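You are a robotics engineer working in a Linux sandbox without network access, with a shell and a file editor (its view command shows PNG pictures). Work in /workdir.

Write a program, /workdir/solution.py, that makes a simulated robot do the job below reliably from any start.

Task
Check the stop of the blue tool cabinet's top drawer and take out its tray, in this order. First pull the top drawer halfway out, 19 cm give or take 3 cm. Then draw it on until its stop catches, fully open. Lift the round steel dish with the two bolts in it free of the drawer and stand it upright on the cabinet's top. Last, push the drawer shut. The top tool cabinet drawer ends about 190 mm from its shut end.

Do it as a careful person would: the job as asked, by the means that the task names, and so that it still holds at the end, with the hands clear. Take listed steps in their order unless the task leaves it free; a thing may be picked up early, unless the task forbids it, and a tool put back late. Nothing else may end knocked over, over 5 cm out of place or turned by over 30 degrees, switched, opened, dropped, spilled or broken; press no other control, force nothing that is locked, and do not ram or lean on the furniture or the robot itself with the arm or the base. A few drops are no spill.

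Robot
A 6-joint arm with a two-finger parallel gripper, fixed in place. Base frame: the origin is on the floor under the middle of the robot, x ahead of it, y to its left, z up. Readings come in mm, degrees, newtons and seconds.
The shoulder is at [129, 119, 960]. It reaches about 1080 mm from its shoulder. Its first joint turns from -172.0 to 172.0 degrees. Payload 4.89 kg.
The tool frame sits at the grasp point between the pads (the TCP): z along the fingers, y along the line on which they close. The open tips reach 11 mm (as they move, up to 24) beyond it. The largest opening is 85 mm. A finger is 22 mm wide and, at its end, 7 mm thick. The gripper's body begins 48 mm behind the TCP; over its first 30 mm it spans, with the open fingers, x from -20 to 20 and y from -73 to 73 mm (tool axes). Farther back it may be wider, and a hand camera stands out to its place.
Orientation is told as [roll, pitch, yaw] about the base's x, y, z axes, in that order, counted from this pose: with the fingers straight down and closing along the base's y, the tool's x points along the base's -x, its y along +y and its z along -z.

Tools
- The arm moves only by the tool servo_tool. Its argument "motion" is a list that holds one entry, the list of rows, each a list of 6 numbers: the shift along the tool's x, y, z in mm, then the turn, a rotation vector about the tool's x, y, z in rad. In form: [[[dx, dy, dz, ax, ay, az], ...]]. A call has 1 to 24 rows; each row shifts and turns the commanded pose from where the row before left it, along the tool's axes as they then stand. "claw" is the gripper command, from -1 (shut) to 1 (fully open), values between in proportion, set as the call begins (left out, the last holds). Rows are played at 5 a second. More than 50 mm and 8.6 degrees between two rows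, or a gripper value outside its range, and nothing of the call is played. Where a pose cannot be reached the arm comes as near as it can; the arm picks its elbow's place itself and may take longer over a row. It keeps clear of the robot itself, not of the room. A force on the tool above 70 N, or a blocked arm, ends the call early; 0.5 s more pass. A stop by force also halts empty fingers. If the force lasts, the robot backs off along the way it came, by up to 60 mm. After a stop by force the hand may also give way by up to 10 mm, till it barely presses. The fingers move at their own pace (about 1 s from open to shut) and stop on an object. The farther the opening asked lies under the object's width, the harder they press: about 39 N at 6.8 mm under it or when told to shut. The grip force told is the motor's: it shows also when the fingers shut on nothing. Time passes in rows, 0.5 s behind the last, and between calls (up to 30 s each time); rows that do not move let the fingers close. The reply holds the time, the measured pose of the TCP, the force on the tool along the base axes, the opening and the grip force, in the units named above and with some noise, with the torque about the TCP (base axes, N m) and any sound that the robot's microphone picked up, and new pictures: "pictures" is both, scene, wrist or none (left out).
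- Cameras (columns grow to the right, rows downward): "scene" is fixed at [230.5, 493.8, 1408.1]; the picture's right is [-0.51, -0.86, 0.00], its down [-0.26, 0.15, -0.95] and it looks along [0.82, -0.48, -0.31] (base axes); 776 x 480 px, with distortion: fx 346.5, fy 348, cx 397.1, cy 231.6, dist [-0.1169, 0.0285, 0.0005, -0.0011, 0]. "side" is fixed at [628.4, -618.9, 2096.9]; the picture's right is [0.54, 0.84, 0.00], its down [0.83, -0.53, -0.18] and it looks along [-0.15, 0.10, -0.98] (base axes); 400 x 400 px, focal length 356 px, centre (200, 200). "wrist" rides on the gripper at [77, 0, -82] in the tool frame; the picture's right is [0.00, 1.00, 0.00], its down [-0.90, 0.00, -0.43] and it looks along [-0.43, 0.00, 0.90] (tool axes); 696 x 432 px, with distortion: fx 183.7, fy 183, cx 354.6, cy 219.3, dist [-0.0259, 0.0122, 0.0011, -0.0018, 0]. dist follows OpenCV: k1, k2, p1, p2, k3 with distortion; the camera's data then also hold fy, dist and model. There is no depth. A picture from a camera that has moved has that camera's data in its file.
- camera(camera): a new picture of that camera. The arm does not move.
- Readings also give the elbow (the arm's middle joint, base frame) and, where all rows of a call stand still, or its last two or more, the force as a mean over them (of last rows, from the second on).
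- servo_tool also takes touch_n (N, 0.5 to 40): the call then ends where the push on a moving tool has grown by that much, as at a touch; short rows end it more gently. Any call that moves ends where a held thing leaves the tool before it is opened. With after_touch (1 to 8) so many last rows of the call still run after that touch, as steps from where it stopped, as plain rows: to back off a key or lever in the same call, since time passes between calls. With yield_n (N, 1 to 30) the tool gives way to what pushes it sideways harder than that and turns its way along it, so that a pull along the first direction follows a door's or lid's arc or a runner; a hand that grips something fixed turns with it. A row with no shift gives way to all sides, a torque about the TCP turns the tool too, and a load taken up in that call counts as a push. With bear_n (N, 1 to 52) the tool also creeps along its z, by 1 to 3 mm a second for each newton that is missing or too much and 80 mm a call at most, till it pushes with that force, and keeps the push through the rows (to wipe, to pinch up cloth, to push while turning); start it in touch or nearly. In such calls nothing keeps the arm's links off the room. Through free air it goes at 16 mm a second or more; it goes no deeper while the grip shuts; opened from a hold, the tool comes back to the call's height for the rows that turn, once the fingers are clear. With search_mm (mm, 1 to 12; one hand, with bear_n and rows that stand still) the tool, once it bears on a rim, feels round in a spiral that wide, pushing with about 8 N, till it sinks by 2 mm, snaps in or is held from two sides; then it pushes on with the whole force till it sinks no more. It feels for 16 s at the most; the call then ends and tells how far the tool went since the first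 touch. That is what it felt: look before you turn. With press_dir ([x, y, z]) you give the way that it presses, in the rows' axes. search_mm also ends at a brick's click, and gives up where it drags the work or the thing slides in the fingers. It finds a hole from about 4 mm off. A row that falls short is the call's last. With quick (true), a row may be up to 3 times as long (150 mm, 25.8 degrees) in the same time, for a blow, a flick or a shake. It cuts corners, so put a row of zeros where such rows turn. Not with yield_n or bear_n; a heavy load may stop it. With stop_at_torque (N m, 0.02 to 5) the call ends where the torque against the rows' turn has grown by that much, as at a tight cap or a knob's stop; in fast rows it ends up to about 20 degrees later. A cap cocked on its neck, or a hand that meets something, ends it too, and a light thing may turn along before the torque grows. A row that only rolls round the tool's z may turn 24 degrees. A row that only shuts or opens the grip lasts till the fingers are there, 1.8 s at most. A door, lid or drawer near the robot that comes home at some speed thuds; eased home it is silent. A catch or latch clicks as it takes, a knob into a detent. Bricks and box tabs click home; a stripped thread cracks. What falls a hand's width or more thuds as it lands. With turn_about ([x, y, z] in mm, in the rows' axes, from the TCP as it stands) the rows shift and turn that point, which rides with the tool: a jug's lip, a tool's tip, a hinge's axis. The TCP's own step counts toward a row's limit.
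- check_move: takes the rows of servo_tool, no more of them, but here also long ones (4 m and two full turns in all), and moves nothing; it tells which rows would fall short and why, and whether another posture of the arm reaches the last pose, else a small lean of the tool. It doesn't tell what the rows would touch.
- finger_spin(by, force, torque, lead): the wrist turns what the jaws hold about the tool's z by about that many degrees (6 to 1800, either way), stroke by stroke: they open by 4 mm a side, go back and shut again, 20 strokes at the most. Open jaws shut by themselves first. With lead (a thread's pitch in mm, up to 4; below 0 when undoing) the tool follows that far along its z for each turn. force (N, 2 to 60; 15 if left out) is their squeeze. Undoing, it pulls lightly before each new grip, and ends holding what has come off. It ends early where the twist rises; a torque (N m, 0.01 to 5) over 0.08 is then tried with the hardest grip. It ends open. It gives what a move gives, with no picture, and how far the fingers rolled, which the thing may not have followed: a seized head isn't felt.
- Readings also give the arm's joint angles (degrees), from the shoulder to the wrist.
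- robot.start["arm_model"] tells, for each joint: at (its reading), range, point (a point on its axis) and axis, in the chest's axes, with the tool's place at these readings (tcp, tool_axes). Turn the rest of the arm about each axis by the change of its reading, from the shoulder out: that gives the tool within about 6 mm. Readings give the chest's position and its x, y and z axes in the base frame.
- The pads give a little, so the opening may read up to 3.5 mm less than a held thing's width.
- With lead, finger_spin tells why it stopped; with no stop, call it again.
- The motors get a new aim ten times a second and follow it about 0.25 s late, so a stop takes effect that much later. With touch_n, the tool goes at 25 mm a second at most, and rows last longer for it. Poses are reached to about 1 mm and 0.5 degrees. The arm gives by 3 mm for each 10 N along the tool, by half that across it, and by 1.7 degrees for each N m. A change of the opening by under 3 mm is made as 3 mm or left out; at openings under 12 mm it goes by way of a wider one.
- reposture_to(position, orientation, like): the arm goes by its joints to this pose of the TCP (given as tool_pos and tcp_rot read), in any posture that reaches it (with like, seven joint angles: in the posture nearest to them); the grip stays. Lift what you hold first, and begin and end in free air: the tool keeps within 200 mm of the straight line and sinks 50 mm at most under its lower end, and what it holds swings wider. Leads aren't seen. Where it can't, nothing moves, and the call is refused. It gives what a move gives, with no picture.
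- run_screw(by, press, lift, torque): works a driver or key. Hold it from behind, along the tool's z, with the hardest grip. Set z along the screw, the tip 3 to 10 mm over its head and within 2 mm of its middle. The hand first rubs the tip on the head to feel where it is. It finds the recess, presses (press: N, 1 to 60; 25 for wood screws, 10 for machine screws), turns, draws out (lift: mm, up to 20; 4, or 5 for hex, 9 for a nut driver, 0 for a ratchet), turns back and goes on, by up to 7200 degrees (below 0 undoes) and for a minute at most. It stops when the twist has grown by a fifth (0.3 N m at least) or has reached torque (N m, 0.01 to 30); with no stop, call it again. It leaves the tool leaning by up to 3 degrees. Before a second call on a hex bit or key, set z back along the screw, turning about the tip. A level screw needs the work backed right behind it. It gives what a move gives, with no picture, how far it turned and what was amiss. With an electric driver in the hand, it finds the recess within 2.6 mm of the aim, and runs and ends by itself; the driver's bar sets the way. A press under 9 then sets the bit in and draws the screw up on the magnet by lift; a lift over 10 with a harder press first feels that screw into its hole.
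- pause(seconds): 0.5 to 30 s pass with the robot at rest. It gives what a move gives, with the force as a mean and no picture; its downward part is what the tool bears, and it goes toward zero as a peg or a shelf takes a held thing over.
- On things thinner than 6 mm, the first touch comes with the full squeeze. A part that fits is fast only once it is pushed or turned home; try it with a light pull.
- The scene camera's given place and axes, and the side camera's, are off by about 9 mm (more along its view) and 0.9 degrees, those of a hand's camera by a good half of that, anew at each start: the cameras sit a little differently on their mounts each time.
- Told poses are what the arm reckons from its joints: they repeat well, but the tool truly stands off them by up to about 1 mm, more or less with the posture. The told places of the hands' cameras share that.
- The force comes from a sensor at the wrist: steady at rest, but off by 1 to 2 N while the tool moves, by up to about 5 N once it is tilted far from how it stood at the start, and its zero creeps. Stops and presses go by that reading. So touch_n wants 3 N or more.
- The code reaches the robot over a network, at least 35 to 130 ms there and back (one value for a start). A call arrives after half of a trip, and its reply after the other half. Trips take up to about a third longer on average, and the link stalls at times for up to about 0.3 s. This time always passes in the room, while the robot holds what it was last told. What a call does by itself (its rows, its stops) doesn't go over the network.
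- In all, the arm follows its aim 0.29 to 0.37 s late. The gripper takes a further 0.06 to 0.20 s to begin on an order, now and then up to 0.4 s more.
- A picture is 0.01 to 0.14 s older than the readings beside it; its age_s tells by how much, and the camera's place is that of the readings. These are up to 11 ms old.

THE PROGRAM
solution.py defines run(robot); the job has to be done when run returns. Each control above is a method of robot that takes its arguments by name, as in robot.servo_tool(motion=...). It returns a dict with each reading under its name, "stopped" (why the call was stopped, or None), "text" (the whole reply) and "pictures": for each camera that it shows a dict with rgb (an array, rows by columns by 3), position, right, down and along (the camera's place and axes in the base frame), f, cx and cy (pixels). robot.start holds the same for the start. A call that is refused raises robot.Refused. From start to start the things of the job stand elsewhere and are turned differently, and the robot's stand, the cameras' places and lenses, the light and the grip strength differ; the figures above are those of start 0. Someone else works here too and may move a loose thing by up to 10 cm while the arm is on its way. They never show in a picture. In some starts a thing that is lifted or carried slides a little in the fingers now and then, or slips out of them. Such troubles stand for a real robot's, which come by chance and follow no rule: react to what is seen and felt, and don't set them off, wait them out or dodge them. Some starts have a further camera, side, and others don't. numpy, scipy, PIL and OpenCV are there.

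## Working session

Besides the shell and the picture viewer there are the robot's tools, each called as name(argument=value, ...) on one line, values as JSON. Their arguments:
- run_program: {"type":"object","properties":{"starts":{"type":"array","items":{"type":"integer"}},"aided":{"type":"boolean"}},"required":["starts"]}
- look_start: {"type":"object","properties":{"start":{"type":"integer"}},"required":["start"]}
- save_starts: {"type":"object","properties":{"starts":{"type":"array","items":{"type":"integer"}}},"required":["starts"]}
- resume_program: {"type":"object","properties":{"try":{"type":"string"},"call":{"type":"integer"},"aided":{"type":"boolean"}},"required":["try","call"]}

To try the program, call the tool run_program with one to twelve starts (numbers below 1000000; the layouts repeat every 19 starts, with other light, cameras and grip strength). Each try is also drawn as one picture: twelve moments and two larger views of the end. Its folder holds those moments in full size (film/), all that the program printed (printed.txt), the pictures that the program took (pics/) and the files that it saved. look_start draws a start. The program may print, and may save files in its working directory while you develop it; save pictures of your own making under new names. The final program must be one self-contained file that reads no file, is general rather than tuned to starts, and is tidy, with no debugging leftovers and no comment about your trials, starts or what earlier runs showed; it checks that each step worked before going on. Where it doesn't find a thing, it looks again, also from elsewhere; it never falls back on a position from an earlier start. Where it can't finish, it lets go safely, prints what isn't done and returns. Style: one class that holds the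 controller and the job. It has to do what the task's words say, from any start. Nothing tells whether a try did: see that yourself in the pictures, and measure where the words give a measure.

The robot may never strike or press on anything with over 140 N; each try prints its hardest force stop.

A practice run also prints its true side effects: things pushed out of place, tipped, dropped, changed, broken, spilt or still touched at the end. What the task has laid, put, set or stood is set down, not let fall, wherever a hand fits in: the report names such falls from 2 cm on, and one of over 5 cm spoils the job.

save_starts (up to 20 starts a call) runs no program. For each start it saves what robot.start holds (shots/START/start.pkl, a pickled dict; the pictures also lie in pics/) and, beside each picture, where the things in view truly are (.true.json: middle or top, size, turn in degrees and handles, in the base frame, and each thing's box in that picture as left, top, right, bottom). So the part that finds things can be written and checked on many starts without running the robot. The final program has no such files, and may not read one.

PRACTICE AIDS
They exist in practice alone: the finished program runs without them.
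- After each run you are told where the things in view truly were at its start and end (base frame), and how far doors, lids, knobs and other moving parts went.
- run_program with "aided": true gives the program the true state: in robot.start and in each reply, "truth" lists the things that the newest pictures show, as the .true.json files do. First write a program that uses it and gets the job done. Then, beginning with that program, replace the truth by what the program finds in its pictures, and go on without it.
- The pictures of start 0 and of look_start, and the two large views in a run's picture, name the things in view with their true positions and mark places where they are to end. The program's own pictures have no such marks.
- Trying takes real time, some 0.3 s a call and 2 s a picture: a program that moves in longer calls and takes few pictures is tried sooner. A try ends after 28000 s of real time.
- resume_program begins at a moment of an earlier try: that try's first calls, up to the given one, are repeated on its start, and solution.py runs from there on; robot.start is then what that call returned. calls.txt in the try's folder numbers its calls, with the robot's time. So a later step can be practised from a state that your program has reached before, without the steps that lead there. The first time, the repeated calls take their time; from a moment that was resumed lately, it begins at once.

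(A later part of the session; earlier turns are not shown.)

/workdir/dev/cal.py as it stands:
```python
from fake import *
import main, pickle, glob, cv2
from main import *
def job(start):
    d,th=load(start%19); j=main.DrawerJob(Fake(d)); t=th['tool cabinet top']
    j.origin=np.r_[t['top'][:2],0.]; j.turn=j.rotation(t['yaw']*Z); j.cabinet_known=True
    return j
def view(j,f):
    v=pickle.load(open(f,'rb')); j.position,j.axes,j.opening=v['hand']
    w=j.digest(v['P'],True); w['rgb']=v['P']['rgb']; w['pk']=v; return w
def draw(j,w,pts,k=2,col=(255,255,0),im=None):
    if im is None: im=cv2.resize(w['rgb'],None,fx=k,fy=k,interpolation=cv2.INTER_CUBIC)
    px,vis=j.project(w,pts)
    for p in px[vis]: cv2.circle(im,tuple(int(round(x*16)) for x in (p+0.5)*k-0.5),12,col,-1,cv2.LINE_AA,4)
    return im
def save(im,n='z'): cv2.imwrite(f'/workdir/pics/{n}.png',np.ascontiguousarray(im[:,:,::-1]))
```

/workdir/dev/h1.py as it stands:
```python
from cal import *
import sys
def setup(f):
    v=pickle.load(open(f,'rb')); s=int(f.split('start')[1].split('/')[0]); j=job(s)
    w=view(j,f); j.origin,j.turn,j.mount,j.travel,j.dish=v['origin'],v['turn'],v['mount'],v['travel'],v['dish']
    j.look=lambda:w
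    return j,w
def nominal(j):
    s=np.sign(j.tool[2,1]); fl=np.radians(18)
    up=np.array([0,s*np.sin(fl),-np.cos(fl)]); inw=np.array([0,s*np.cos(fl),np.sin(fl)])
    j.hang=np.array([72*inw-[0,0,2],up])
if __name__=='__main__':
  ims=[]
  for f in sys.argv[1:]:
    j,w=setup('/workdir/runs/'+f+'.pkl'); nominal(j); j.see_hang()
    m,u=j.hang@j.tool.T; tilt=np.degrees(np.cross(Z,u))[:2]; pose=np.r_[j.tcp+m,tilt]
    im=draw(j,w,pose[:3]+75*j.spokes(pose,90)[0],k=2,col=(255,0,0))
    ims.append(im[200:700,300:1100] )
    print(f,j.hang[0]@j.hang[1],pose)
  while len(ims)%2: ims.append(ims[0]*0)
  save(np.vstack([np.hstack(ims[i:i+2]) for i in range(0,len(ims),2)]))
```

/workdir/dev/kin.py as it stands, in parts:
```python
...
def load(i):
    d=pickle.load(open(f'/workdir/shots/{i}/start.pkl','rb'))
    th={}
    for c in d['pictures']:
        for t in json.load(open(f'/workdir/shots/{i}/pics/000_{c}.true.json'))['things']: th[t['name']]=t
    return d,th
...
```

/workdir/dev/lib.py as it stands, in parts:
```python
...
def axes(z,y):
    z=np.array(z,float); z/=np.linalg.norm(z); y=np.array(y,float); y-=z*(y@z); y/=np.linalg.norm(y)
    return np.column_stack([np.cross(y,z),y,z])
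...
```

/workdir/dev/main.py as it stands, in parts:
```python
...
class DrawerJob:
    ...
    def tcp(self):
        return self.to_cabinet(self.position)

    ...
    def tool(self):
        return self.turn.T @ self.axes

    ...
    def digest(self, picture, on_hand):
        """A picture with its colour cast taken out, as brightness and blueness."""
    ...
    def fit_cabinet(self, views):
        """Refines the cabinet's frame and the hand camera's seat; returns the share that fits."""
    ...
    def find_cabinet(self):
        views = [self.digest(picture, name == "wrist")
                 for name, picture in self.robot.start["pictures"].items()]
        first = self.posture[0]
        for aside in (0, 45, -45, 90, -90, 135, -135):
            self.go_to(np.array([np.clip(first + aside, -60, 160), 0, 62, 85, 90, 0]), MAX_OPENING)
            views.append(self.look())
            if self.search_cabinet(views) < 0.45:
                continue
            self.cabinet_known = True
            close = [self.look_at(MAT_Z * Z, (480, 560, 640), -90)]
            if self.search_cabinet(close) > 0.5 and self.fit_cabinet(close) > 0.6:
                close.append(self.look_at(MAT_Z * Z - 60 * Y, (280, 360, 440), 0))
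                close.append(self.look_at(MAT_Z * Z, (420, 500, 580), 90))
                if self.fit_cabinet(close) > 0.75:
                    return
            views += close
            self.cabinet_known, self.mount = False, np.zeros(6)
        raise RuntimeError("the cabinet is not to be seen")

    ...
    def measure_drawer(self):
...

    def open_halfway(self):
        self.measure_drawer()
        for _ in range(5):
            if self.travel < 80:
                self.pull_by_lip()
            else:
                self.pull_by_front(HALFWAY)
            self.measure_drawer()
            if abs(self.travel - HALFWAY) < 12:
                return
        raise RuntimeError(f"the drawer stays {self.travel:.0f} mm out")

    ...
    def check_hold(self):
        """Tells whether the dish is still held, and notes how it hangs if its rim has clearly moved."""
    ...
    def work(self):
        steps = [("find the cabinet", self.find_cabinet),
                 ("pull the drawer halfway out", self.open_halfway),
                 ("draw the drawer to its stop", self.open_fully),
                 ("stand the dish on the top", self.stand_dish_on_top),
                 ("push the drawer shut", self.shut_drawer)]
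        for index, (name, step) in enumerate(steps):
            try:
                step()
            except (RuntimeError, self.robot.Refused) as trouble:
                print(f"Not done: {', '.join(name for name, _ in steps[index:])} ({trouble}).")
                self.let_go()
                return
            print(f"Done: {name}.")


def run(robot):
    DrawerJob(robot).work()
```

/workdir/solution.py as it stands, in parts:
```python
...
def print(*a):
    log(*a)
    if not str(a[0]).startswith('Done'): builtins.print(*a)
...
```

View /workdir/runs/021_start194/film.png

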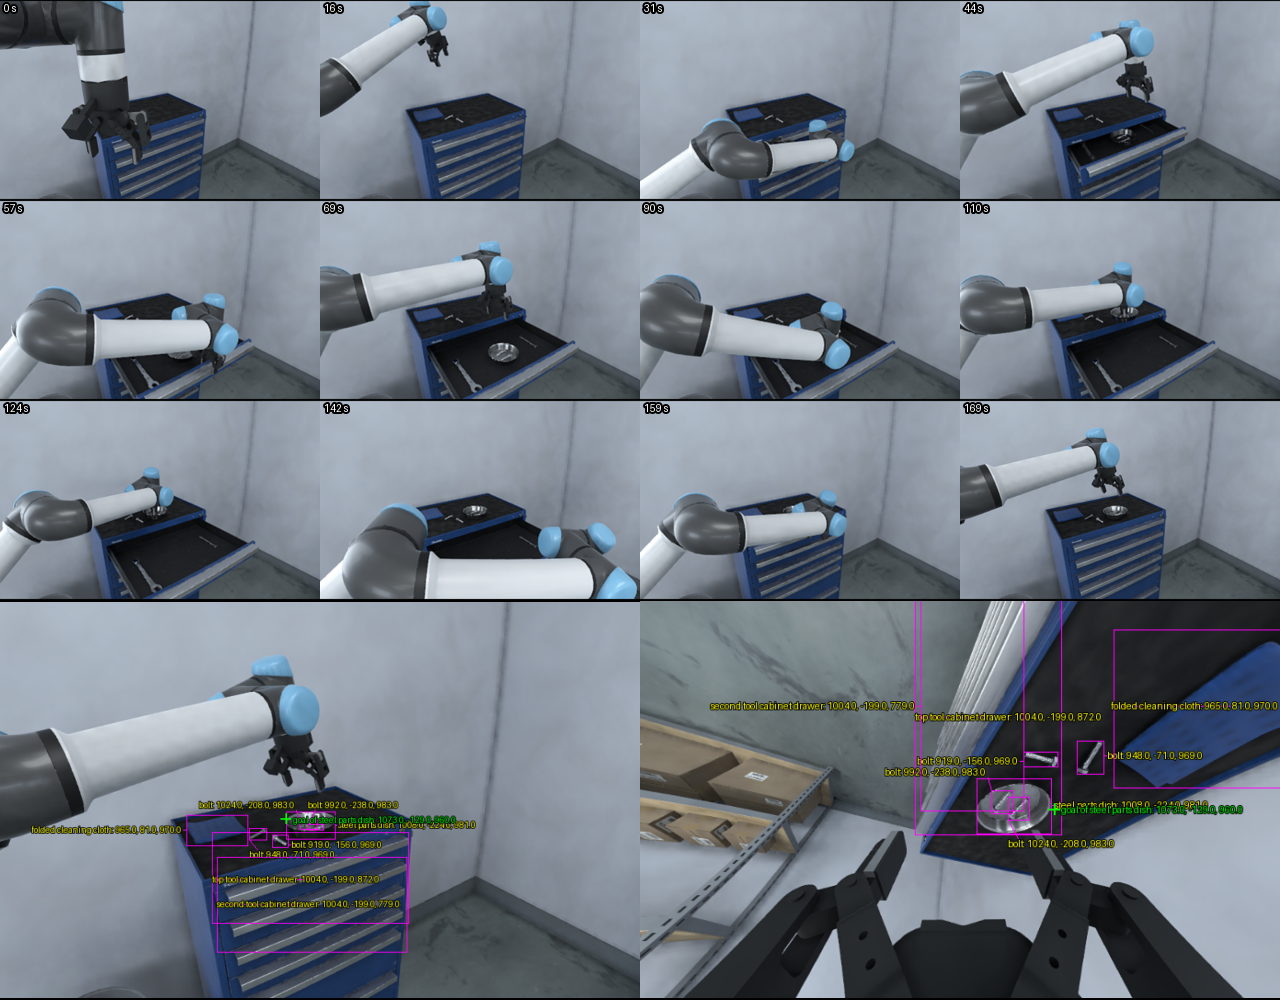

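```bash
cd /workdir/dev; python - <<'EOF'
s=open('main.py').read()
def rep(a,b):
    global s
    assert s.count(a)==1,(a,s.count(a)); s=s.replace(a,b)
rep('''                if self.fit_cabinet(close) > 0.75:
                    return
''','''                if self.fit_cabinet(close) > 0.75:
                    self.measure_drawer()
                    return
''')
rep('''    def open_halfway(self):
        self.measure_drawer()
''','''    def open_halfway(self):
''')
rep('''print(f"Done: {name}.")''','''print(f"Done: {name}. The drawer is {self.travel:.0f} mm out.")''')
open('main.py','w').write(s)
EOF
cp main.py ../solution.py; cd ..; python - <<'EOF'
import ast,re
src=open('solution.py').read(); t=ast.parse(src)
names=[n.name for c in t.body if isinstance(c,ast.ClassDef) for n in c.body if isinstance(n,ast.FunctionDef)]
print('unused methods',[n for n in names if len(re.findall(r'\b'+n+r'\b',src))<2])
consts=[x.id for n in t.body if isinstance(n,ast.Assign) for x in ast.walk(n.targets[0]) if isinstance(x,ast.Name)]
print('unused consts',[n for n in consts if len(re.findall(r'\b'+n+r'\b',src))<2])
print('max line',max(map(len,src.split('\n'))),'lines',src.count('\n'))
print(re.findall(r'.*(?:open\(|pickle|truth|HACK|trial|debug).*',src))
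EOF
tail -32 solution.py
```

```text
unused methods ['__init__']
unused consts []
max line 112 lines 909
['    def in_the_open(self, view, points):', '        return poses[np.argmax(np.sum(contrast * (seen & also & self.in_the_open(view, outer)), 1))]', '        shown = self.in_the_open(view, pose[:3] + DISH_RADIUS * self.spokes(pose, 90)[0])']
            on_mat = abs(x) < HALF_WIDTH - DISH_RADIUS and abs(y) < HALF_DEPTH - DISH_RADIUS
            if on_mat and abs(z - MAT_Z - DISH_HEIGHT) < 4 and np.hypot(*tilt) < 3:
                return
        raise RuntimeError("the dish could not be set down on the top")

    # ---------------------------------------------------------------- the job

    def let_go(self):
        """Sets down whatever is held, opens the fingers and draws the hand back."""
        if self.holds_dish():
            self.lower(200)
        self.set_fingers(min(self.opening + 22, MAX_OPENING))
        self.shift(-50 * self.tool[:, 2], touch_n=10)

    def work(self):
        steps = [("find the cabinet", self.find_cabinet),
                 ("pull the drawer halfway out", self.open_halfway),
                 ("draw the drawer to its stop", self.open_fully),
                 ("stand the dish on the top", self.stand_dish_on_top),
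                 ("push the drawer shut", self.shut_drawer)]
        for index, (name, step) in enumerate(steps):
            try:
                step()
            except (RuntimeError, self.robot.Refused) as trouble:
                print(f"Not done: {', '.join(name for name, _ in steps[index:])} ({trouble}).")
                self.let_go()
                return
            print(f"Done: {name}. The drawer is {self.travel:.0f} mm out.")


def run(robot):
    DrawerJob(robot).work()
```

run_program(starts=[202,203,204,205,206,207,208,5016,7301,44444,123457,900001])

```text
start 202: the program ran to its end; ended at 163 s after 64 calls; force stops 0; side effects: none; picture: runs/022_start202/film.png
truly, at the start (base frame, mm): top tool cabinet drawer middle [128.0, 933.0, 872.0], slid to 0.0 (shut 0.0, open 375.0); tool cabinet top top [58.0, 1003.0, 960.0], turned 45.0 degrees
truly, at the end (base frame, mm): top tool cabinet drawer middle [128.0, 933.0, 872.0], slid to -0.0 (shut 0.0, open 375.0); steel parts dish middle [149.0, 938.0, 981.0], turned -137.0 degrees; tool cabinet top top [58.0, 1003.0, 960.0], turned 45.0 degrees; bolt middle [163.0, 922.0, 983.0], turned -137.0 degrees; bolt middle [85.0, 849.0, 969.0], turned -34.0 degrees; bolt middle [134.0, 955.0, 983.0], turned -137.0 degrees; bolt middle [0.0, 877.0, 969.0], turned -115.0 degrees; folded cleaning cloth middle [-152.0, 894.0, 970.0], turned -135.0 degrees; second tool cabinet drawer middle [128.0, 933.0, 779.0], slid to 0.0 (shut 0.0, open 375.0)
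truly, parts that move: top tool cabinet drawer slides from 0 (shut) to 375 (open) mm: 0 at the start, 0 to 375 on the way, -0 at the end; second tool cabinet drawer slides from 0 (shut) to 375 (open) mm: 0 at the start, 0 to 0 on the way, 0 at the end; third tool cabinet drawer slides from 0 (shut) to 375 (open) mm: 0 at the start, 0 to 0 on the way, 0 at the end; fourth tool cabinet drawer slides from 0 (shut) to 375 (open) mm: 0 at the start, 0 to 0 on the way, 0 at the end
Done: find the cabinet. The drawer is 0 mm out.
Done: pull the drawer halfway out. The drawer is 185 mm out.
Done: draw the drawer to its stop. The drawer is 372 mm out.
Done: stand the dish on the top. The drawer is 372 mm out.
Done: push the drawer shut. The drawer is 0 mm out.

start 203: the program ran to its end; ended at 178 s after 67 calls; force stops 0; side effects: none; picture: runs/022_start203/film.png
truly, at the start (base frame, mm): top tool cabinet drawer middle [600.0, -569.0, 872.0], slid to 0.0 (shut 0.0, open 375.0); tool cabinet top top [600.0, -668.0, 960.0], turned 180.0 degrees; bolt middle [690.0, -540.0, 969.0], turned 101.0 degrees
truly, at the end (base frame, mm): top tool cabinet drawer middle [600.0, -569.0, 872.0], slid to -0.0 (shut 0.0, open 375.0); steel parts dish middle [577.0, -558.0, 981.0], turned 6.0 degrees; tool cabinet top top [600.0, -668.0, 960.0], turned 180.0 degrees; bolt middle [576.0, -537.0, 983.0], turned 5.0 degrees; bolt middle [580.0, -580.0, 983.0], turned 6.0 degrees; bolt middle [690.0, -540.0, 969.0], turned 101.0 degrees; bolt middle [730.0, -620.0, 969.0], turned 20.0 degrees; second tool cabinet drawer middle [600.0, -569.0, 779.0], slid to 0.0 (shut 0.0, open 375.0); folded cleaning cloth middle [825.0, -740.0, 970.0], turned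 0.0 degrees
truly, parts that move: top tool cabinet drawer slides from 0 (shut) to 375 (open) mm: 0 at the start, 0 to 375 on the way, -0 at the end; second tool cabinet drawer slides from 0 (shut) to 375 (open) mm: 0 at the start, 0 to 0 on the way, 0 at the end; third tool cabinet drawer slides from 0 (shut) to 375 (open) mm: 0 at the start, 0 to 0 on the way, 0 at the end; fourth tool cabinet drawer slides from 0 (shut) to 375 (open) mm: 0 at the start, 0 to 0 on the way, 0 at the end
Done: find the cabinet. The drawer is 0 mm out.
Done: pull the drawer halfway out. The drawer is 187 mm out.
Done: draw the drawer to its stop. The drawer is 373 mm out.
Done: stand the dish on the top. The drawer is 373 mm out.
Done: push the drawer shut. The drawer is 0 mm out.

start 204: the program ran to its end; ended at 166 s after 64 calls; force stops 0; side effects: none; picture: runs/022_start204/film.png
truly, at the start (base frame, mm): top tool cabinet drawer middle [234.0, 968.0, 872.0], slid to 0.0 (shut 0.0, open 375.0); tool cabinet top top [164.0, 1038.0, 960.0], turned 45.0 degrees
truly, at the end (base frame, mm): top tool cabinet drawer middle [234.0, 968.0, 872.0], slid to -0.0 (shut 0.0, open 375.0); steel parts dish middle [255.0, 971.0, 981.0], turned -138.0 degrees; tool cabinet top top [164.0, 1038.0, 960.0], turned 45.0 degrees; bolt middle [191.0, 884.0, 969.0], turned -34.0 degrees; bolt middle [269.0, 955.0, 983.0], turned -138.0 degrees; bolt middle [240.0, 988.0, 983.0], turned -138.0 degrees; bolt middle [106.0, 912.0, 969.0], turned -115.0 degrees; folded cleaning cloth middle [-46.0, 930.0, 970.0], turned -135.0 degrees; second tool cabinet drawer middle [234.0, 968.0, 779.0], slid to 0.0 (shut 0.0, open 375.0)
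truly, parts that move: top tool cabinet drawer slides from 0 (shut) to 375 (open) mm: 0 at the start, 0 to 375 on the way, -0 at the end; second tool cabinet drawer slides from 0 (shut) to 375 (open) mm: 0 at the start, 0 to 0 on the way, 0 at the end; third tool cabinet drawer slides from 0 (shut) to 375 (open) mm: 0 at the start, 0 to 0 on the way, 0 at the end; fourth tool cabinet drawer slides from 0 (shut) to 375 (open) mm: 0 at the start, 0 to 0 on the way, 0 at the end
Done: find the cabinet. The drawer is 0 mm out.
Done: pull the drawer halfway out. The drawer is 185 mm out.
Done: draw the drawer to its stop. The drawer is 373 mm out.
Done: stand the dish on the top. The drawer is 373 mm out.
Done: push the drawer shut. The drawer is 0 mm out.

start 205: the program ran to its end; ended at 167 s after 64 calls; force stops 0; side effects: none; picture: runs/022_start205/film.png
truly, at the start (base frame, mm): top tool cabinet drawer middle [92.0, 968.0, 872.0], slid to 0.0 (shut 0.0, open 375.0); tool cabinet top top [22.0, 1038.0, 960.0], turned 45.0 degrees
truly, at the end (base frame, mm): top tool cabinet drawer middle [92.0, 968.0, 872.0], slid to -0.0 (shut 0.0, open 375.0); steel parts dish middle [122.0, 979.0, 981.0], turned -142.0 degrees; tool cabinet top top [22.0, 1038.0, 960.0], turned 45.0 degrees; bolt middle [49.0, 884.0, 969.0], turned -34.0 degrees; bolt middle [136.0, 962.0, 983.0], turned -140.0 degrees; bolt middle [109.0, 996.0, 983.0], turned -142.0 degrees; bolt middle [-36.0, 912.0, 969.0], turned -115.0 degrees; folded cleaning cloth middle [-188.0, 930.0, 970.0], turned -135.0 degrees; second tool cabinet drawer middle [92.0, 968.0, 779.0], slid to 0.0 (shut 0.0, open 375.0)
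truly, parts that move: top tool cabinet drawer slides from 0 (shut) to 375 (open) mm: 0 at the start, 0 to 375 on the way, -0 at the end; second tool cabinet drawer slides from 0 (shut) to 375 (open) mm: 0 at the start, 0 to 0 on the way, 0 at the end; third tool cabinet drawer slides from 0 (shut) to 375 (open) mm: 0 at the start, 0 to 0 on the way, 0 at the end; fourth tool cabinet drawer slides from 0 (shut) to 375 (open) mm: 0 at the start, 0 to 0 on the way, 0 at the end
Done: find the cabinet. The drawer is 0 mm out.
Done: pull the drawer halfway out. The drawer is 185 mm out.
Done: draw the drawer to its stop. The drawer is 373 mm out.
Done: stand the dish on the top. The drawer is 373 mm out.
Done: push the drawer shut. The drawer is 0 mm out.

start 206: the program ran to its end; ended at 171 s after 64 calls; force stops 0; side effects: none; picture: runs/022_start206/film.png
truly, at the start (base frame, mm): top tool cabinet drawer middle [800.0, 619.0, 872.0], slid to 0.0 (shut 0.0, open 375.0); tool cabinet top top [800.0, 718.0, 960.0], turned 0.0 degrees
truly, at the end (base frame, mm): top tool cabinet drawer middle [800.0, 619.0, 872.0], slid to -0.0 (shut 0.0, open 375.0); steel parts dish middle [820.0, 607.0, 981.0], turned -178.0 degrees; tool cabinet top top [800.0, 718.0, 960.0], turned 0.0 degrees; bolt middle [710.0, 590.0, 969.0], turned -79.0 degrees; bolt middle [821.0, 585.0, 983.0], turned -178.0 degrees; bolt middle [819.0, 629.0, 983.0], turned -178.0 degrees; bolt middle [670.0, 670.0, 969.0], turned -160.0 degrees; folded cleaning cloth middle [575.0, 790.0, 970.0], turned 180.0 degrees; second tool cabinet drawer middle [800.0, 619.0, 779.0], slid to 0.0 (shut 0.0, open 375.0)
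truly, parts that move: top tool cabinet drawer slides from 0 (shut) to 375 (open) mm: 0 at the start, 0 to 375 on the way, -0 at the end; second tool cabinet drawer slides from 0 (shut) to 375 (open) mm: 0 at the start, 0 to 0 on the way, 0 at the end; third tool cabinet drawer slides from 0 (shut) to 375 (open) mm: 0 at the start, 0 to 0 on the way, 0 at the end; fourth tool cabinet drawer slides from 0 (shut) to 375 (open) mm: 0 at the start, 0 to 0 on the way, 0 at the end
Done: find the cabinet. The drawer is 0 mm out.
Done: pull the drawer halfway out. The drawer is 186 mm out.
Done: draw the drawer to its stop. The drawer is 374 mm out.
Done: stand the dish on the top. The drawer is 374 mm out.
Done: push the drawer shut. The drawer is 0 mm out.

start 207: the program ran to its end; ended at 169 s after 67 calls; force stops 0; side effects: none; picture: runs/022_start207/film.png
truly, at the start (base frame, mm): top tool cabinet drawer middle [199.0, 1004.0, 872.0], slid to 0.0 (shut 0.0, open 375.0); tool cabinet top top [129.0, 1073.0, 960.0], turned 45.0 degrees
truly, at the end (base frame, mm): top tool cabinet drawer middle [199.0, 1004.0, 872.0], slid to -0.0 (shut 0.0, open 375.0); steel parts dish middle [229.0, 990.0, 981.0], turned -142.0 degrees; tool cabinet top top [129.0, 1073.0, 960.0], turned 45.0 degrees; bolt middle [243.0, 972.0, 983.0], turned -141.0 degrees; bolt middle [156.0, 919.0, 969.0], turned -34.0 degrees; bolt middle [215.0, 1007.0, 983.0], turned -142.0 degrees; bolt middle [71.0, 948.0, 969.0], turned -115.0 degrees; folded cleaning cloth middle [-81.0, 965.0, 970.0], turned -135.0 degrees; second tool cabinet drawer middle [199.0, 1004.0, 779.0], slid to 0.0 (shut 0.0, open 375.0)
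truly, parts that move: top tool cabinet drawer slides from 0 (shut) to 375 (open) mm: 0 at the start, 0 to 375 on the way, -0 at the end; second tool cabinet drawer slides from 0 (shut) to 375 (open) mm: 0 at the start, 0 to 0 on the way, 0 at the end; third tool cabinet drawer slides from 0 (shut) to 375 (open) mm: 0 at the start, 0 to 0 on the way, 0 at the end; fourth tool cabinet drawer slides from 0 (shut) to 375 (open) mm: 0 at the start, 0 to 0 on the way, 0 at the end
Done: find the cabinet. The drawer is 0 mm out.
Done: pull the drawer halfway out. The drawer is 187 mm out.
Done: draw the drawer to its stop. The drawer is 374 mm out.
Done: stand the dish on the top. The drawer is 374 mm out.
Done: push the drawer shut. The drawer is 0 mm out.

start 208: the program ran to its end; ended at 169 s after 64 calls; force stops 0; side effects: none; picture: runs/022_start208/film.png
truly, at the start (base frame, mm): top tool cabinet drawer middle [750.0, 619.0, 872.0], slid to 0.0 (shut 0.0, open 375.0); tool cabinet top top [750.0, 718.0, 960.0], turned 0.0 degrees
truly, at the end (base frame, mm): top tool cabinet drawer middle [750.0, 619.0, 872.0], slid to -0.0 (shut 0.0, open 375.0); steel parts dish middle [848.0, 607.0, 981.0], turned 178.0 degrees; tool cabinet top top [750.0, 718.0, 960.0], turned 0.0 degrees; bolt middle [660.0, 590.0, 969.0], turned -79.0 degrees; bolt middle [848.0, 585.0, 983.0], turned 178.0 degrees; bolt middle [849.0, 629.0, 983.0], turned 178.0 degrees; bolt middle [620.0, 670.0, 969.0], turned -160.0 degrees; folded cleaning cloth middle [525.0, 790.0, 970.0], turned 180.0 degrees; second tool cabinet drawer middle [750.0, 619.0, 779.0], slid to 0.0 (shut 0.0, open 375.0)
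truly, parts that move: top tool cabinet drawer slides from 0 (shut) to 375 (open) mm: 0 at the start, 0 to 375 on the way, -0 at the end; second tool cabinet drawer slides from 0 (shut) to 375 (open) mm: 0 at the start, 0 to 0 on the way, 0 at the end; third tool cabinet drawer slides from 0 (shut) to 375 (open) mm: 0 at the start, 0 to 0 on the way, 0 at the end; fourth tool cabinet drawer slides from 0 (shut) to 375 (open) mm: 0 at the start, 0 to 0 on the way, 0 at the end
Done: find the cabinet. The drawer is 0 mm out.
Done: pull the drawer halfway out. The drawer is 185 mm out.
Done: draw the drawer to its stop. The drawer is 373 mm out.
Done: stand the dish on the top. The drawer is 373 mm out.
Done: push the drawer shut. The drawer is 0 mm out.

start 5016: the program ran to its end; ended at 192 s after 71 calls; force stops 0; side effects: none; picture: runs/022_start5016/film.png
truly, at the start (base frame, mm): top tool cabinet drawer middle [685.0, -615.0, 872.0], slid to 0.0 (shut 0.0, open 375.0); tool cabinet top top [755.0, -685.0, 960.0], turned -135.0 degrees; bolt middle [728.0, -530.0, 969.0], turned 146.0 degrees
truly, at the end (base frame, mm): top tool cabinet drawer middle [685.0, -615.0, 872.0], slid to -0.0 (shut 0.0, open 375.0); steel parts dish middle [662.0, -620.0, 981.0], turned 45.0 degrees; tool cabinet top top [755.0, -685.0, 960.0], turned -135.0 degrees; bolt middle [647.0, -604.0, 983.0], turned 45.0 degrees; bolt middle [678.0, -635.0, 983.0], turned 45.0 degrees; bolt middle [728.0, -530.0, 969.0], turned 146.0 degrees; bolt middle [813.0, -559.0, 969.0], turned 65.0 degrees; second tool cabinet drawer middle [685.0, -615.0, 779.0], slid to 0.0 (shut 0.0, open 375.0); folded cleaning cloth middle [965.0, -576.0, 970.0],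 turned 45.0 degrees
truly, parts that move: top tool cabinet drawer slides from 0 (shut) to 375 (open) mm: 0 at the start, 0 to 375 on the way, -0 at the end; second tool cabinet drawer slides from 0 (shut) to 375 (open) mm: 0 at the start, 0 to 0 on the way, 0 at the end; third tool cabinet drawer slides from 0 (shut) to 375 (open) mm: 0 at the start, 0 to 0 on the way, 0 at the end; fourth tool cabinet drawer slides from 0 (shut) to 375 (open) mm: 0 at the start, 0 to 0 on the way, 0 at the end
Done: find the cabinet. The drawer is 0 mm out.
Done: pull the drawer halfway out. The drawer is 187 mm out.
Done: draw the drawer to its stop. The drawer is 373 mm out.
Done: stand the dish on the top. The drawer is 373 mm out.
Done: push the drawer shut. The drawer is 0 mm out.

start 7301: the program ran to its end; ended at 195 s after 76 calls; force stops 0; side effects: none; picture: runs/022_start7301/film.png
truly, at the start (base frame, mm): top tool cabinet drawer middle [614.0, -685.0, 872.0], slid to 0.0 (shut 0.0, open 375.0); tool cabinet top top [684.0, -755.0, 960.0], turned -135.0 degrees; bolt middle [657.0, -601.0, 969.0], turned 146.0 degrees
truly, at the end (base frame, mm): top tool cabinet drawer middle [614.0, -685.0, 872.0], slid to -0.0 (shut 0.0, open 375.0); steel parts dish middle [593.0, -691.0, 981.0], turned 47.0 degrees; tool cabinet top top [684.0, -755.0, 960.0], turned -135.0 degrees; bolt middle [576.0, -675.0, 983.0], turned 47.0 degrees; bolt middle [608.0, -706.0, 983.0], turned 47.0 degrees; bolt middle [657.0, -601.0, 969.0], turned 146.0 degrees; bolt middle [742.0, -629.0, 969.0], turned 65.0 degrees; second tool cabinet drawer middle [614.0, -685.0, 779.0], slid to 0.0 (shut 0.0, open 375.0)
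truly, parts that move: top tool cabinet drawer slides from 0 (shut) to 375 (open) mm: 0 at the start, 0 to 375 on the way, -0 at the end; second tool cabinet drawer slides from 0 (shut) to 375 (open) mm: 0 at the start, 0 to 0 on the way, 0 at the end; third tool cabinet drawer slides from 0 (shut) to 375 (open) mm: 0 at the start, 0 to 0 on the way, 0 at the end; fourth tool cabinet drawer slides from 0 (shut) to 375 (open) mm: 0 at the start, 0 to 0 on the way, 0 at the end
Done: find the cabinet. The drawer is 0 mm out.
Done: pull the drawer halfway out. The drawer is 189 mm out.
Done: draw the drawer to its stop. The drawer is 374 mm out.
Done: stand the dish on the top. The drawer is 374 mm out.
Done: push the drawer shut. The drawer is 0 mm out.

start 44444: the program ran to its end; ended at 165 s after 61 calls; force stops 0; side effects: none; picture: runs/022_start44444/film.png
truly, at the start (base frame, mm): top tool cabinet drawer middle [128.0, 933.0, 872.0], slid to 0.0 (shut 0.0, open 375.0); tool cabinet top top [58.0, 1003.0, 960.0], turned 45.0 degrees
truly, at the end (base frame, mm): top tool cabinet drawer middle [128.0, 933.0, 872.0], slid to -0.0 (shut 0.0, open 375.0); steel parts dish middle [158.0, 945.0, 981.0], turned -136.0 degrees; tool cabinet top top [58.0, 1003.0, 960.0], turned 45.0 degrees; bolt middle [85.0, 849.0, 969.0], turned -34.0 degrees; bolt middle [173.0, 929.0, 983.0], turned -136.0 degrees; bolt middle [143.0, 960.0, 983.0], turned -136.0 degrees; bolt middle [0.0, 877.0, 969.0], turned -115.0 degrees; folded cleaning cloth middle [-152.0, 894.0, 970.0], turned -135.0 degrees; second tool cabinet drawer middle [128.0, 933.0, 779.0], slid to 0.0 (shut 0.0, open 375.0)
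truly, parts that move: top tool cabinet drawer slides from 0 (shut) to 375 (open) mm: 0 at the start, 0 to 375 on the way, -0 at the end; second tool cabinet drawer slides from 0 (shut) to 375 (open) mm: 0 at the start, 0 to 0 on the way, 0 at the end; third tool cabinet drawer slides from 0 (shut) to 375 (open) mm: 0 at the start, 0 to 0 on the way, 0 at the end; fourth tool cabinet drawer slides from 0 (shut) to 375 (open) mm: 0 at the start, 0 to 0 on the way, 0 at the end
Done: find the cabinet. The drawer is 0 mm out.
Done: pull the drawer halfway out. The drawer is 186 mm out.
Done: draw the drawer to its stop. The drawer is 373 mm out.
Done: stand the dish on the top. The drawer is 373 mm out.
Done: push the drawer shut. The drawer is 0 mm out.

start 123457: the program ran to its end; ended at 171 s after 64 calls; force stops 0; side effects: none; picture: runs/022_start123457/film.png
truly, at the start (base frame, mm): top tool cabinet drawer middle [234.0, 968.0, 872.0], slid to 0.0 (shut 0.0, open 375.0); tool cabinet top top [164.0, 1038.0, 960.0], turned 45.0 degrees
truly, at the end (base frame, mm): top tool cabinet drawer middle [234.0, 968.0, 872.0], slid to -0.0 (shut 0.0, open 375.0); steel parts dish middle [263.0, 983.0, 981.0], turned -142.0 degrees; tool cabinet top top [164.0, 1038.0, 960.0], turned 45.0 degrees; bolt middle [191.0, 884.0, 969.0], turned -34.0 degrees; bolt middle [276.0, 965.0, 983.0], turned -140.0 degrees; bolt middle [249.0, 1000.0, 983.0], turned -142.0 degrees; bolt middle [106.0, 912.0, 969.0], turned -115.0 degrees; folded cleaning cloth middle [-46.0, 930.0, 970.0], turned -135.0 degrees; second tool cabinet drawer middle [234.0, 968.0, 779.0], slid to 0.0 (shut 0.0, open 375.0)
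truly, parts that move: top tool cabinet drawer slides from 0 (shut) to 375 (open) mm: 0 at the start, 0 to 375 on the way, -0 at the end; second tool cabinet drawer slides from 0 (shut) to 375 (open) mm: 0 at the start, 0 to 0 on the way, 0 at the end; third tool cabinet drawer slides from 0 (shut) to 375 (open) mm: 0 at the start, 0 to 0 on the way, 0 at the end; fourth tool cabinet drawer slides from 0 (shut) to 375 (open) mm: 0 at the start, 0 to 0 on the way, 0 at the end
Done: find the cabinet. The drawer is 0 mm out.
Done: pull the drawer halfway out. The drawer is 186 mm out.
Done: draw the drawer to its stop. The drawer is 372 mm out.
Done: stand the dish on the top. The drawer is 372 mm out.
Done: push the drawer shut. The drawer is 0 mm out.

start 900001: the program ran to its end; ended at 163 s after 61 calls; force stops 0; side effects: none; picture: runs/022_start900001/film.png
truly, at the start (base frame, mm): top tool cabinet drawer middle [850.0, 519.0, 872.0], slid to 0.0 (shut 0.0, open 375.0); tool cabinet top top [850.0, 618.0, 960.0], turned 0.0 degrees
truly, at the end (base frame, mm): top tool cabinet drawer middle [850.0, 519.0, 872.0], slid to -0.0 (shut 0.0, open 375.0); steel parts dish middle [918.0, 507.0, 981.0], turned 178.0 degrees; tool cabinet top top [850.0, 618.0, 960.0], turned 0.0 degrees; bolt middle [760.0, 490.0, 969.0], turned -79.0 degrees; bolt middle [917.0, 485.0, 983.0], turned 178.0 degrees; bolt middle [918.0, 529.0, 983.0], turned 178.0 degrees; bolt middle [720.0, 570.0, 969.0], turned -160.0 degrees; folded cleaning cloth middle [625.0, 690.0, 970.0], turned 180.0 degrees; second tool cabinet drawer middle [850.0, 519.0, 779.0], slid to 0.0 (shut 0.0, open 375.0)
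truly, parts that move: top tool cabinet drawer slides from 0 (shut) to 375 (open) mm: 0 at the start, 0 to 375 on the way, -0 at the end; second tool cabinet drawer slides from 0 (shut) to 375 (open) mm: 0 at the start, 0 to 0 on the way, 0 at the end; third tool cabinet drawer slides from 0 (shut) to 375 (open) mm: 0 at the start, 0 to 0 on the way, 0 at the end; fourth tool cabinet drawer slides from 0 (shut) to 375 (open) mm: 0 at the start, 0 to 0 on the way, 0 at the end
Done: find the cabinet. The drawer is 0 mm out.
Done: pull the drawer halfway out. The drawer is 185 mm out.
Done: draw the drawer to its stop. The drawer is 372 mm out.
Done: stand the dish on the top. The drawer is 372 mm out.
Done: push the drawer shut. The drawer is 0 mm out.
```

```bash
cd /workdir/dev; ls ../runs/022_start7301/pics | head -40 | tr '\n' ' '; echo; cat $(ls ../runs/022_start7301/pics/*wrist.json | sed -n 3p) | cut -c1-600; echo; cmp main.py ../solution.py && echo same; cat > s1.py <<'EOF'
from h1 import *
import json
from multiprocessing import Pool
np.set_printoptions(precision=1,suppress=True,linewidth=220)
def one(run):
    s=int(run.split('start')[1]); j=job(s)
    P0=j.robot.start['pictures']['wrist']; A0=np.column_stack([P0['right'],P0['down'],P0['along']])
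    M=j.axes.T@A0; off=j.axes.T@(np.array(P0['position'])-j.position)
    j.set_fingers=lambda *a:None; out=[]
    for f in sorted(glob.glob(run+'/pics/*wrist.json')):
        P=json.load(open(f)); P['rgb']=cv2.imread(f[:-4]+'png')[:,:,::-1]
        A=np.column_stack([P['right'],P['down'],P['along']]); j.axes=A@M.T; j.position=np.array(P['position'])-j.axes@off; j.opening=4
        tilt=np.degrees(np.arccos(-j.tool[2,2]))
        shut=P['rgb'][300:330,int(P['cx'])-22:int(P['cx'])+22]
        if not(j.tcp[2]<1055 and 10<tilt<27): continue
        w=j.digest(P,True); j.look=lambda:w; nominal(j)
        sh=[]; f0=main.DrawerJob.fit_dish
        j.fit_dish=lambda *a:(lambda r:(sh.append(r[1]),r)[1])(f0(j,*a))
        j.check_hold(); out.append(f'z{j.tcp[2]:.0f}:{j.hang[0]@j.hang[1]:.1f}({sh[1]:.2f})')
    return f'{s} '+' '.join(out)
with Pool(4) as P: print('\n'.join(P.map(one,sorted(glob.glob('/workdir/runs/022_start*')))))
EOF
OMP_NUM_THREADS=1 python s1.py
```

```text
000_scene.json 000_scene.png 000_side.json 000_side.png 000_wrist.json 000_wrist.png 002_wrist.json 002_wrist.png 005_wrist.json 005_wrist.png 007_wrist.json 007_wrist.png 010_wrist.json 010_wrist.png 012_wrist.json 012_wrist.png 025_wrist.json 025_wrist.png 037_wrist.json 037_wrist.png 050_wrist.json 050_wrist.png 052_wrist.json 052_wrist.png 055_wrist.json 055_wrist.png 057_wrist.json 057_wrist.png 063_wrist.json 063_wrist.png 067_wrist.json 067_wrist.png 070_wrist.json 070_wrist.png 074_wrist.json 074_wrist.png 079_wrist.json 079_wrist.png 083_wrist.json 083_wrist.png 
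{"position": [433.6, -589.3, 1447.1], "right": [-0.5413, 0.6738, -0.5029], "down": [0.5658, 0.7344, 0.375], "along": [0.622, -0.0816, -0.7787], "f": 183.7, "cx": 354.6, "cy": 219.3, "fy": 183.0, "dist": [-0.0259, 0.0122, 0.0011, -0.0018, 0], "model": "radial", "age_s": 0.042}

same
123457 z959:-31.9(0.64) z907:6.0(1.00) z908:5.0(1.00) z1034:4.3(0.81) z1037:-0.9(0.98) z1007:-0.8(1.00)
202 z960:1.9(0.53) z907:-0.1(1.00) z910:-0.7(1.00) z1036:-0.9(0.72) z1038:-0.0(0.98) z1002:-0.5(1.00)
203 z960:-28.2(0.56) z908:-4.8(1.00) z1035:-11.5(0.76) z1035:-9.3(0.93) z1051:-9.2(0.93) z1040:-9.2(0.89) z1004:-9.2(0.94)
204 z959:-32.3(0.60) z906:3.0(1.00) z907:3.4(1.00) z1033:4.0(0.94) z1032:2.4(1.00) z999:2.5(1.00)
205 z957:-20.7(0.57) z904:-12.0(1.00) z910:-11.7(1.00) z1035:-10.9(0.96) z1035:-15.4(1.00) z1005:-16.2(1.00)
206 z952:1.9(0.45) z902:-8.5(1.00) z906:-8.3(1.00) z1033:-9.3(0.82) z1037:-7.7(0.96) z998:-7.9(1.00)
207 z959:1.9(0.42) z906:-8.9(0.96) z912:-9.2(0.98) z1038:-13.6(0.82) z1043:-13.9(0.82) z1043:-14.8(1.00) z1008:-15.2(1.00)
208 z957:1.9(0.49) z907:6.6(0.66) z908:4.0(0.92) z1035:-0.6(0.64) z1035:3.4(0.94) z1001:3.0(0.96)
44444 z958:-29.0(0.59) z906:10.7(1.00) z1034:1.7(0.87) z1035:9.8(0.98) z1000:10.1(1.00)
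5016 z959:1.9(0.45) z908:-7.2(1.00) z1033:-6.9(1.00) z1034:-7.5(1.00) z999:-7.7(1.00)
7301 z959:-28.8(0.66) z906:3.8(1.00) z909:4.3(1.00) z908:4.3(1.00) z1036:3.7(0.94) z1035:3.8(1.00) z1001:3.3(1.00)
900001 z958:1.9(0.47) z908:1.9(0.96) z1035:-4.5(0.81) z1035:2.1(1.00) z1001:2.0(1.00)/workdir/dev/s1.py:13: RuntimeWarning: invalid value encountered in arccos
  tilt=np.degrees(np.arccos(-j.tool[2,2]))
/workdir/dev/s1.py:13: RuntimeWarning: invalid value encountered in arccos
  tilt=np.degrees(np.arccos(-j.tool[2,2]))
/workdir/dev/s1.py:13: RuntimeWarning: invalid value encountered in arccos
  tilt=np.degrees(np.arccos(-j.tool[2,2]))
/workdir/dev/s1.py:13: RuntimeWarning: invalid value encountered in arccos
  tilt=np.degrees(np.arccos(-j.tool[2,2]))
```

View /workdir/runs/022_start7301/film.png

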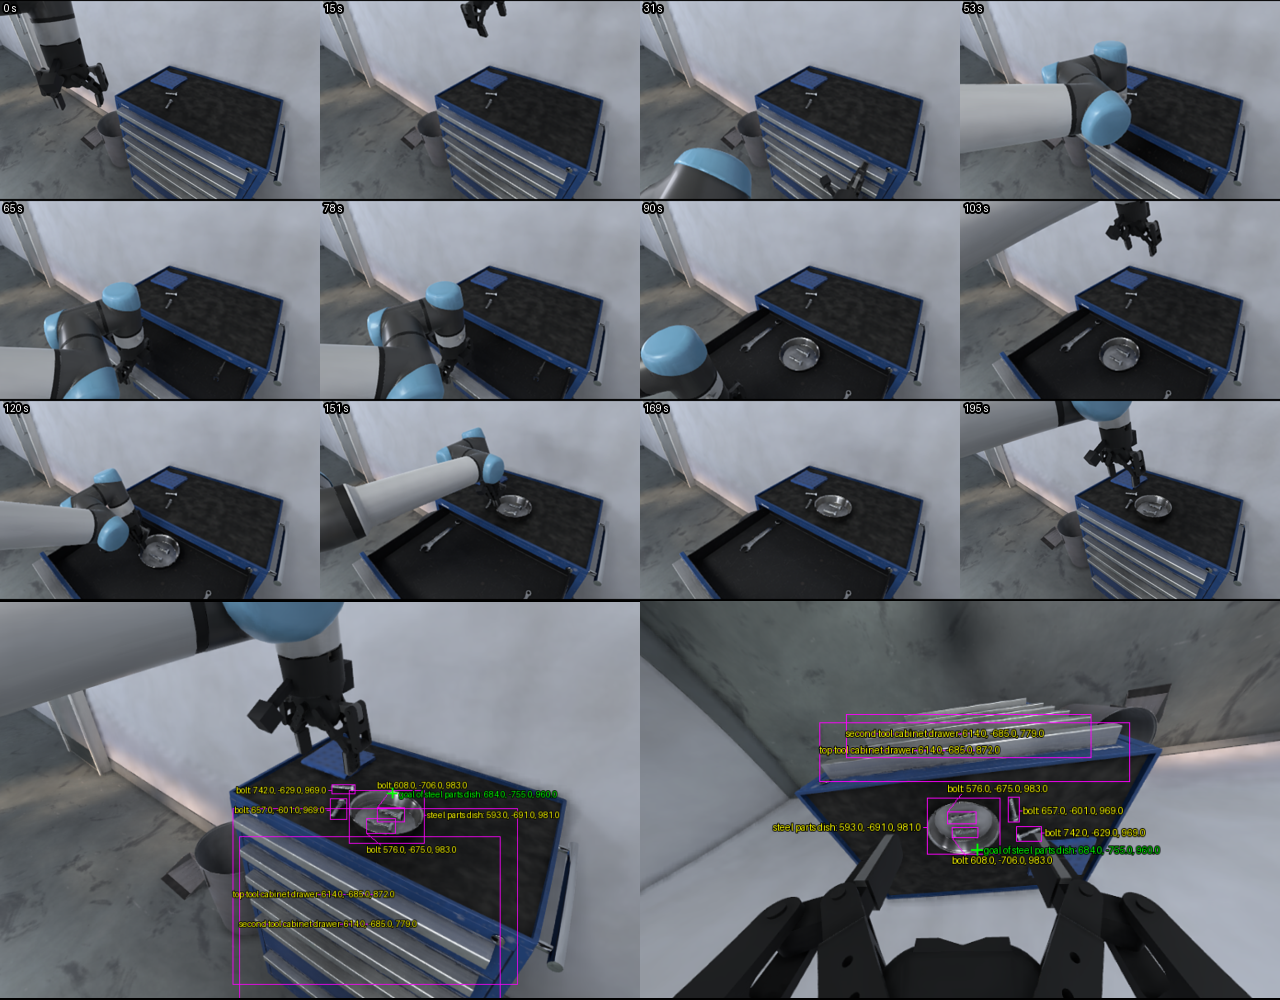

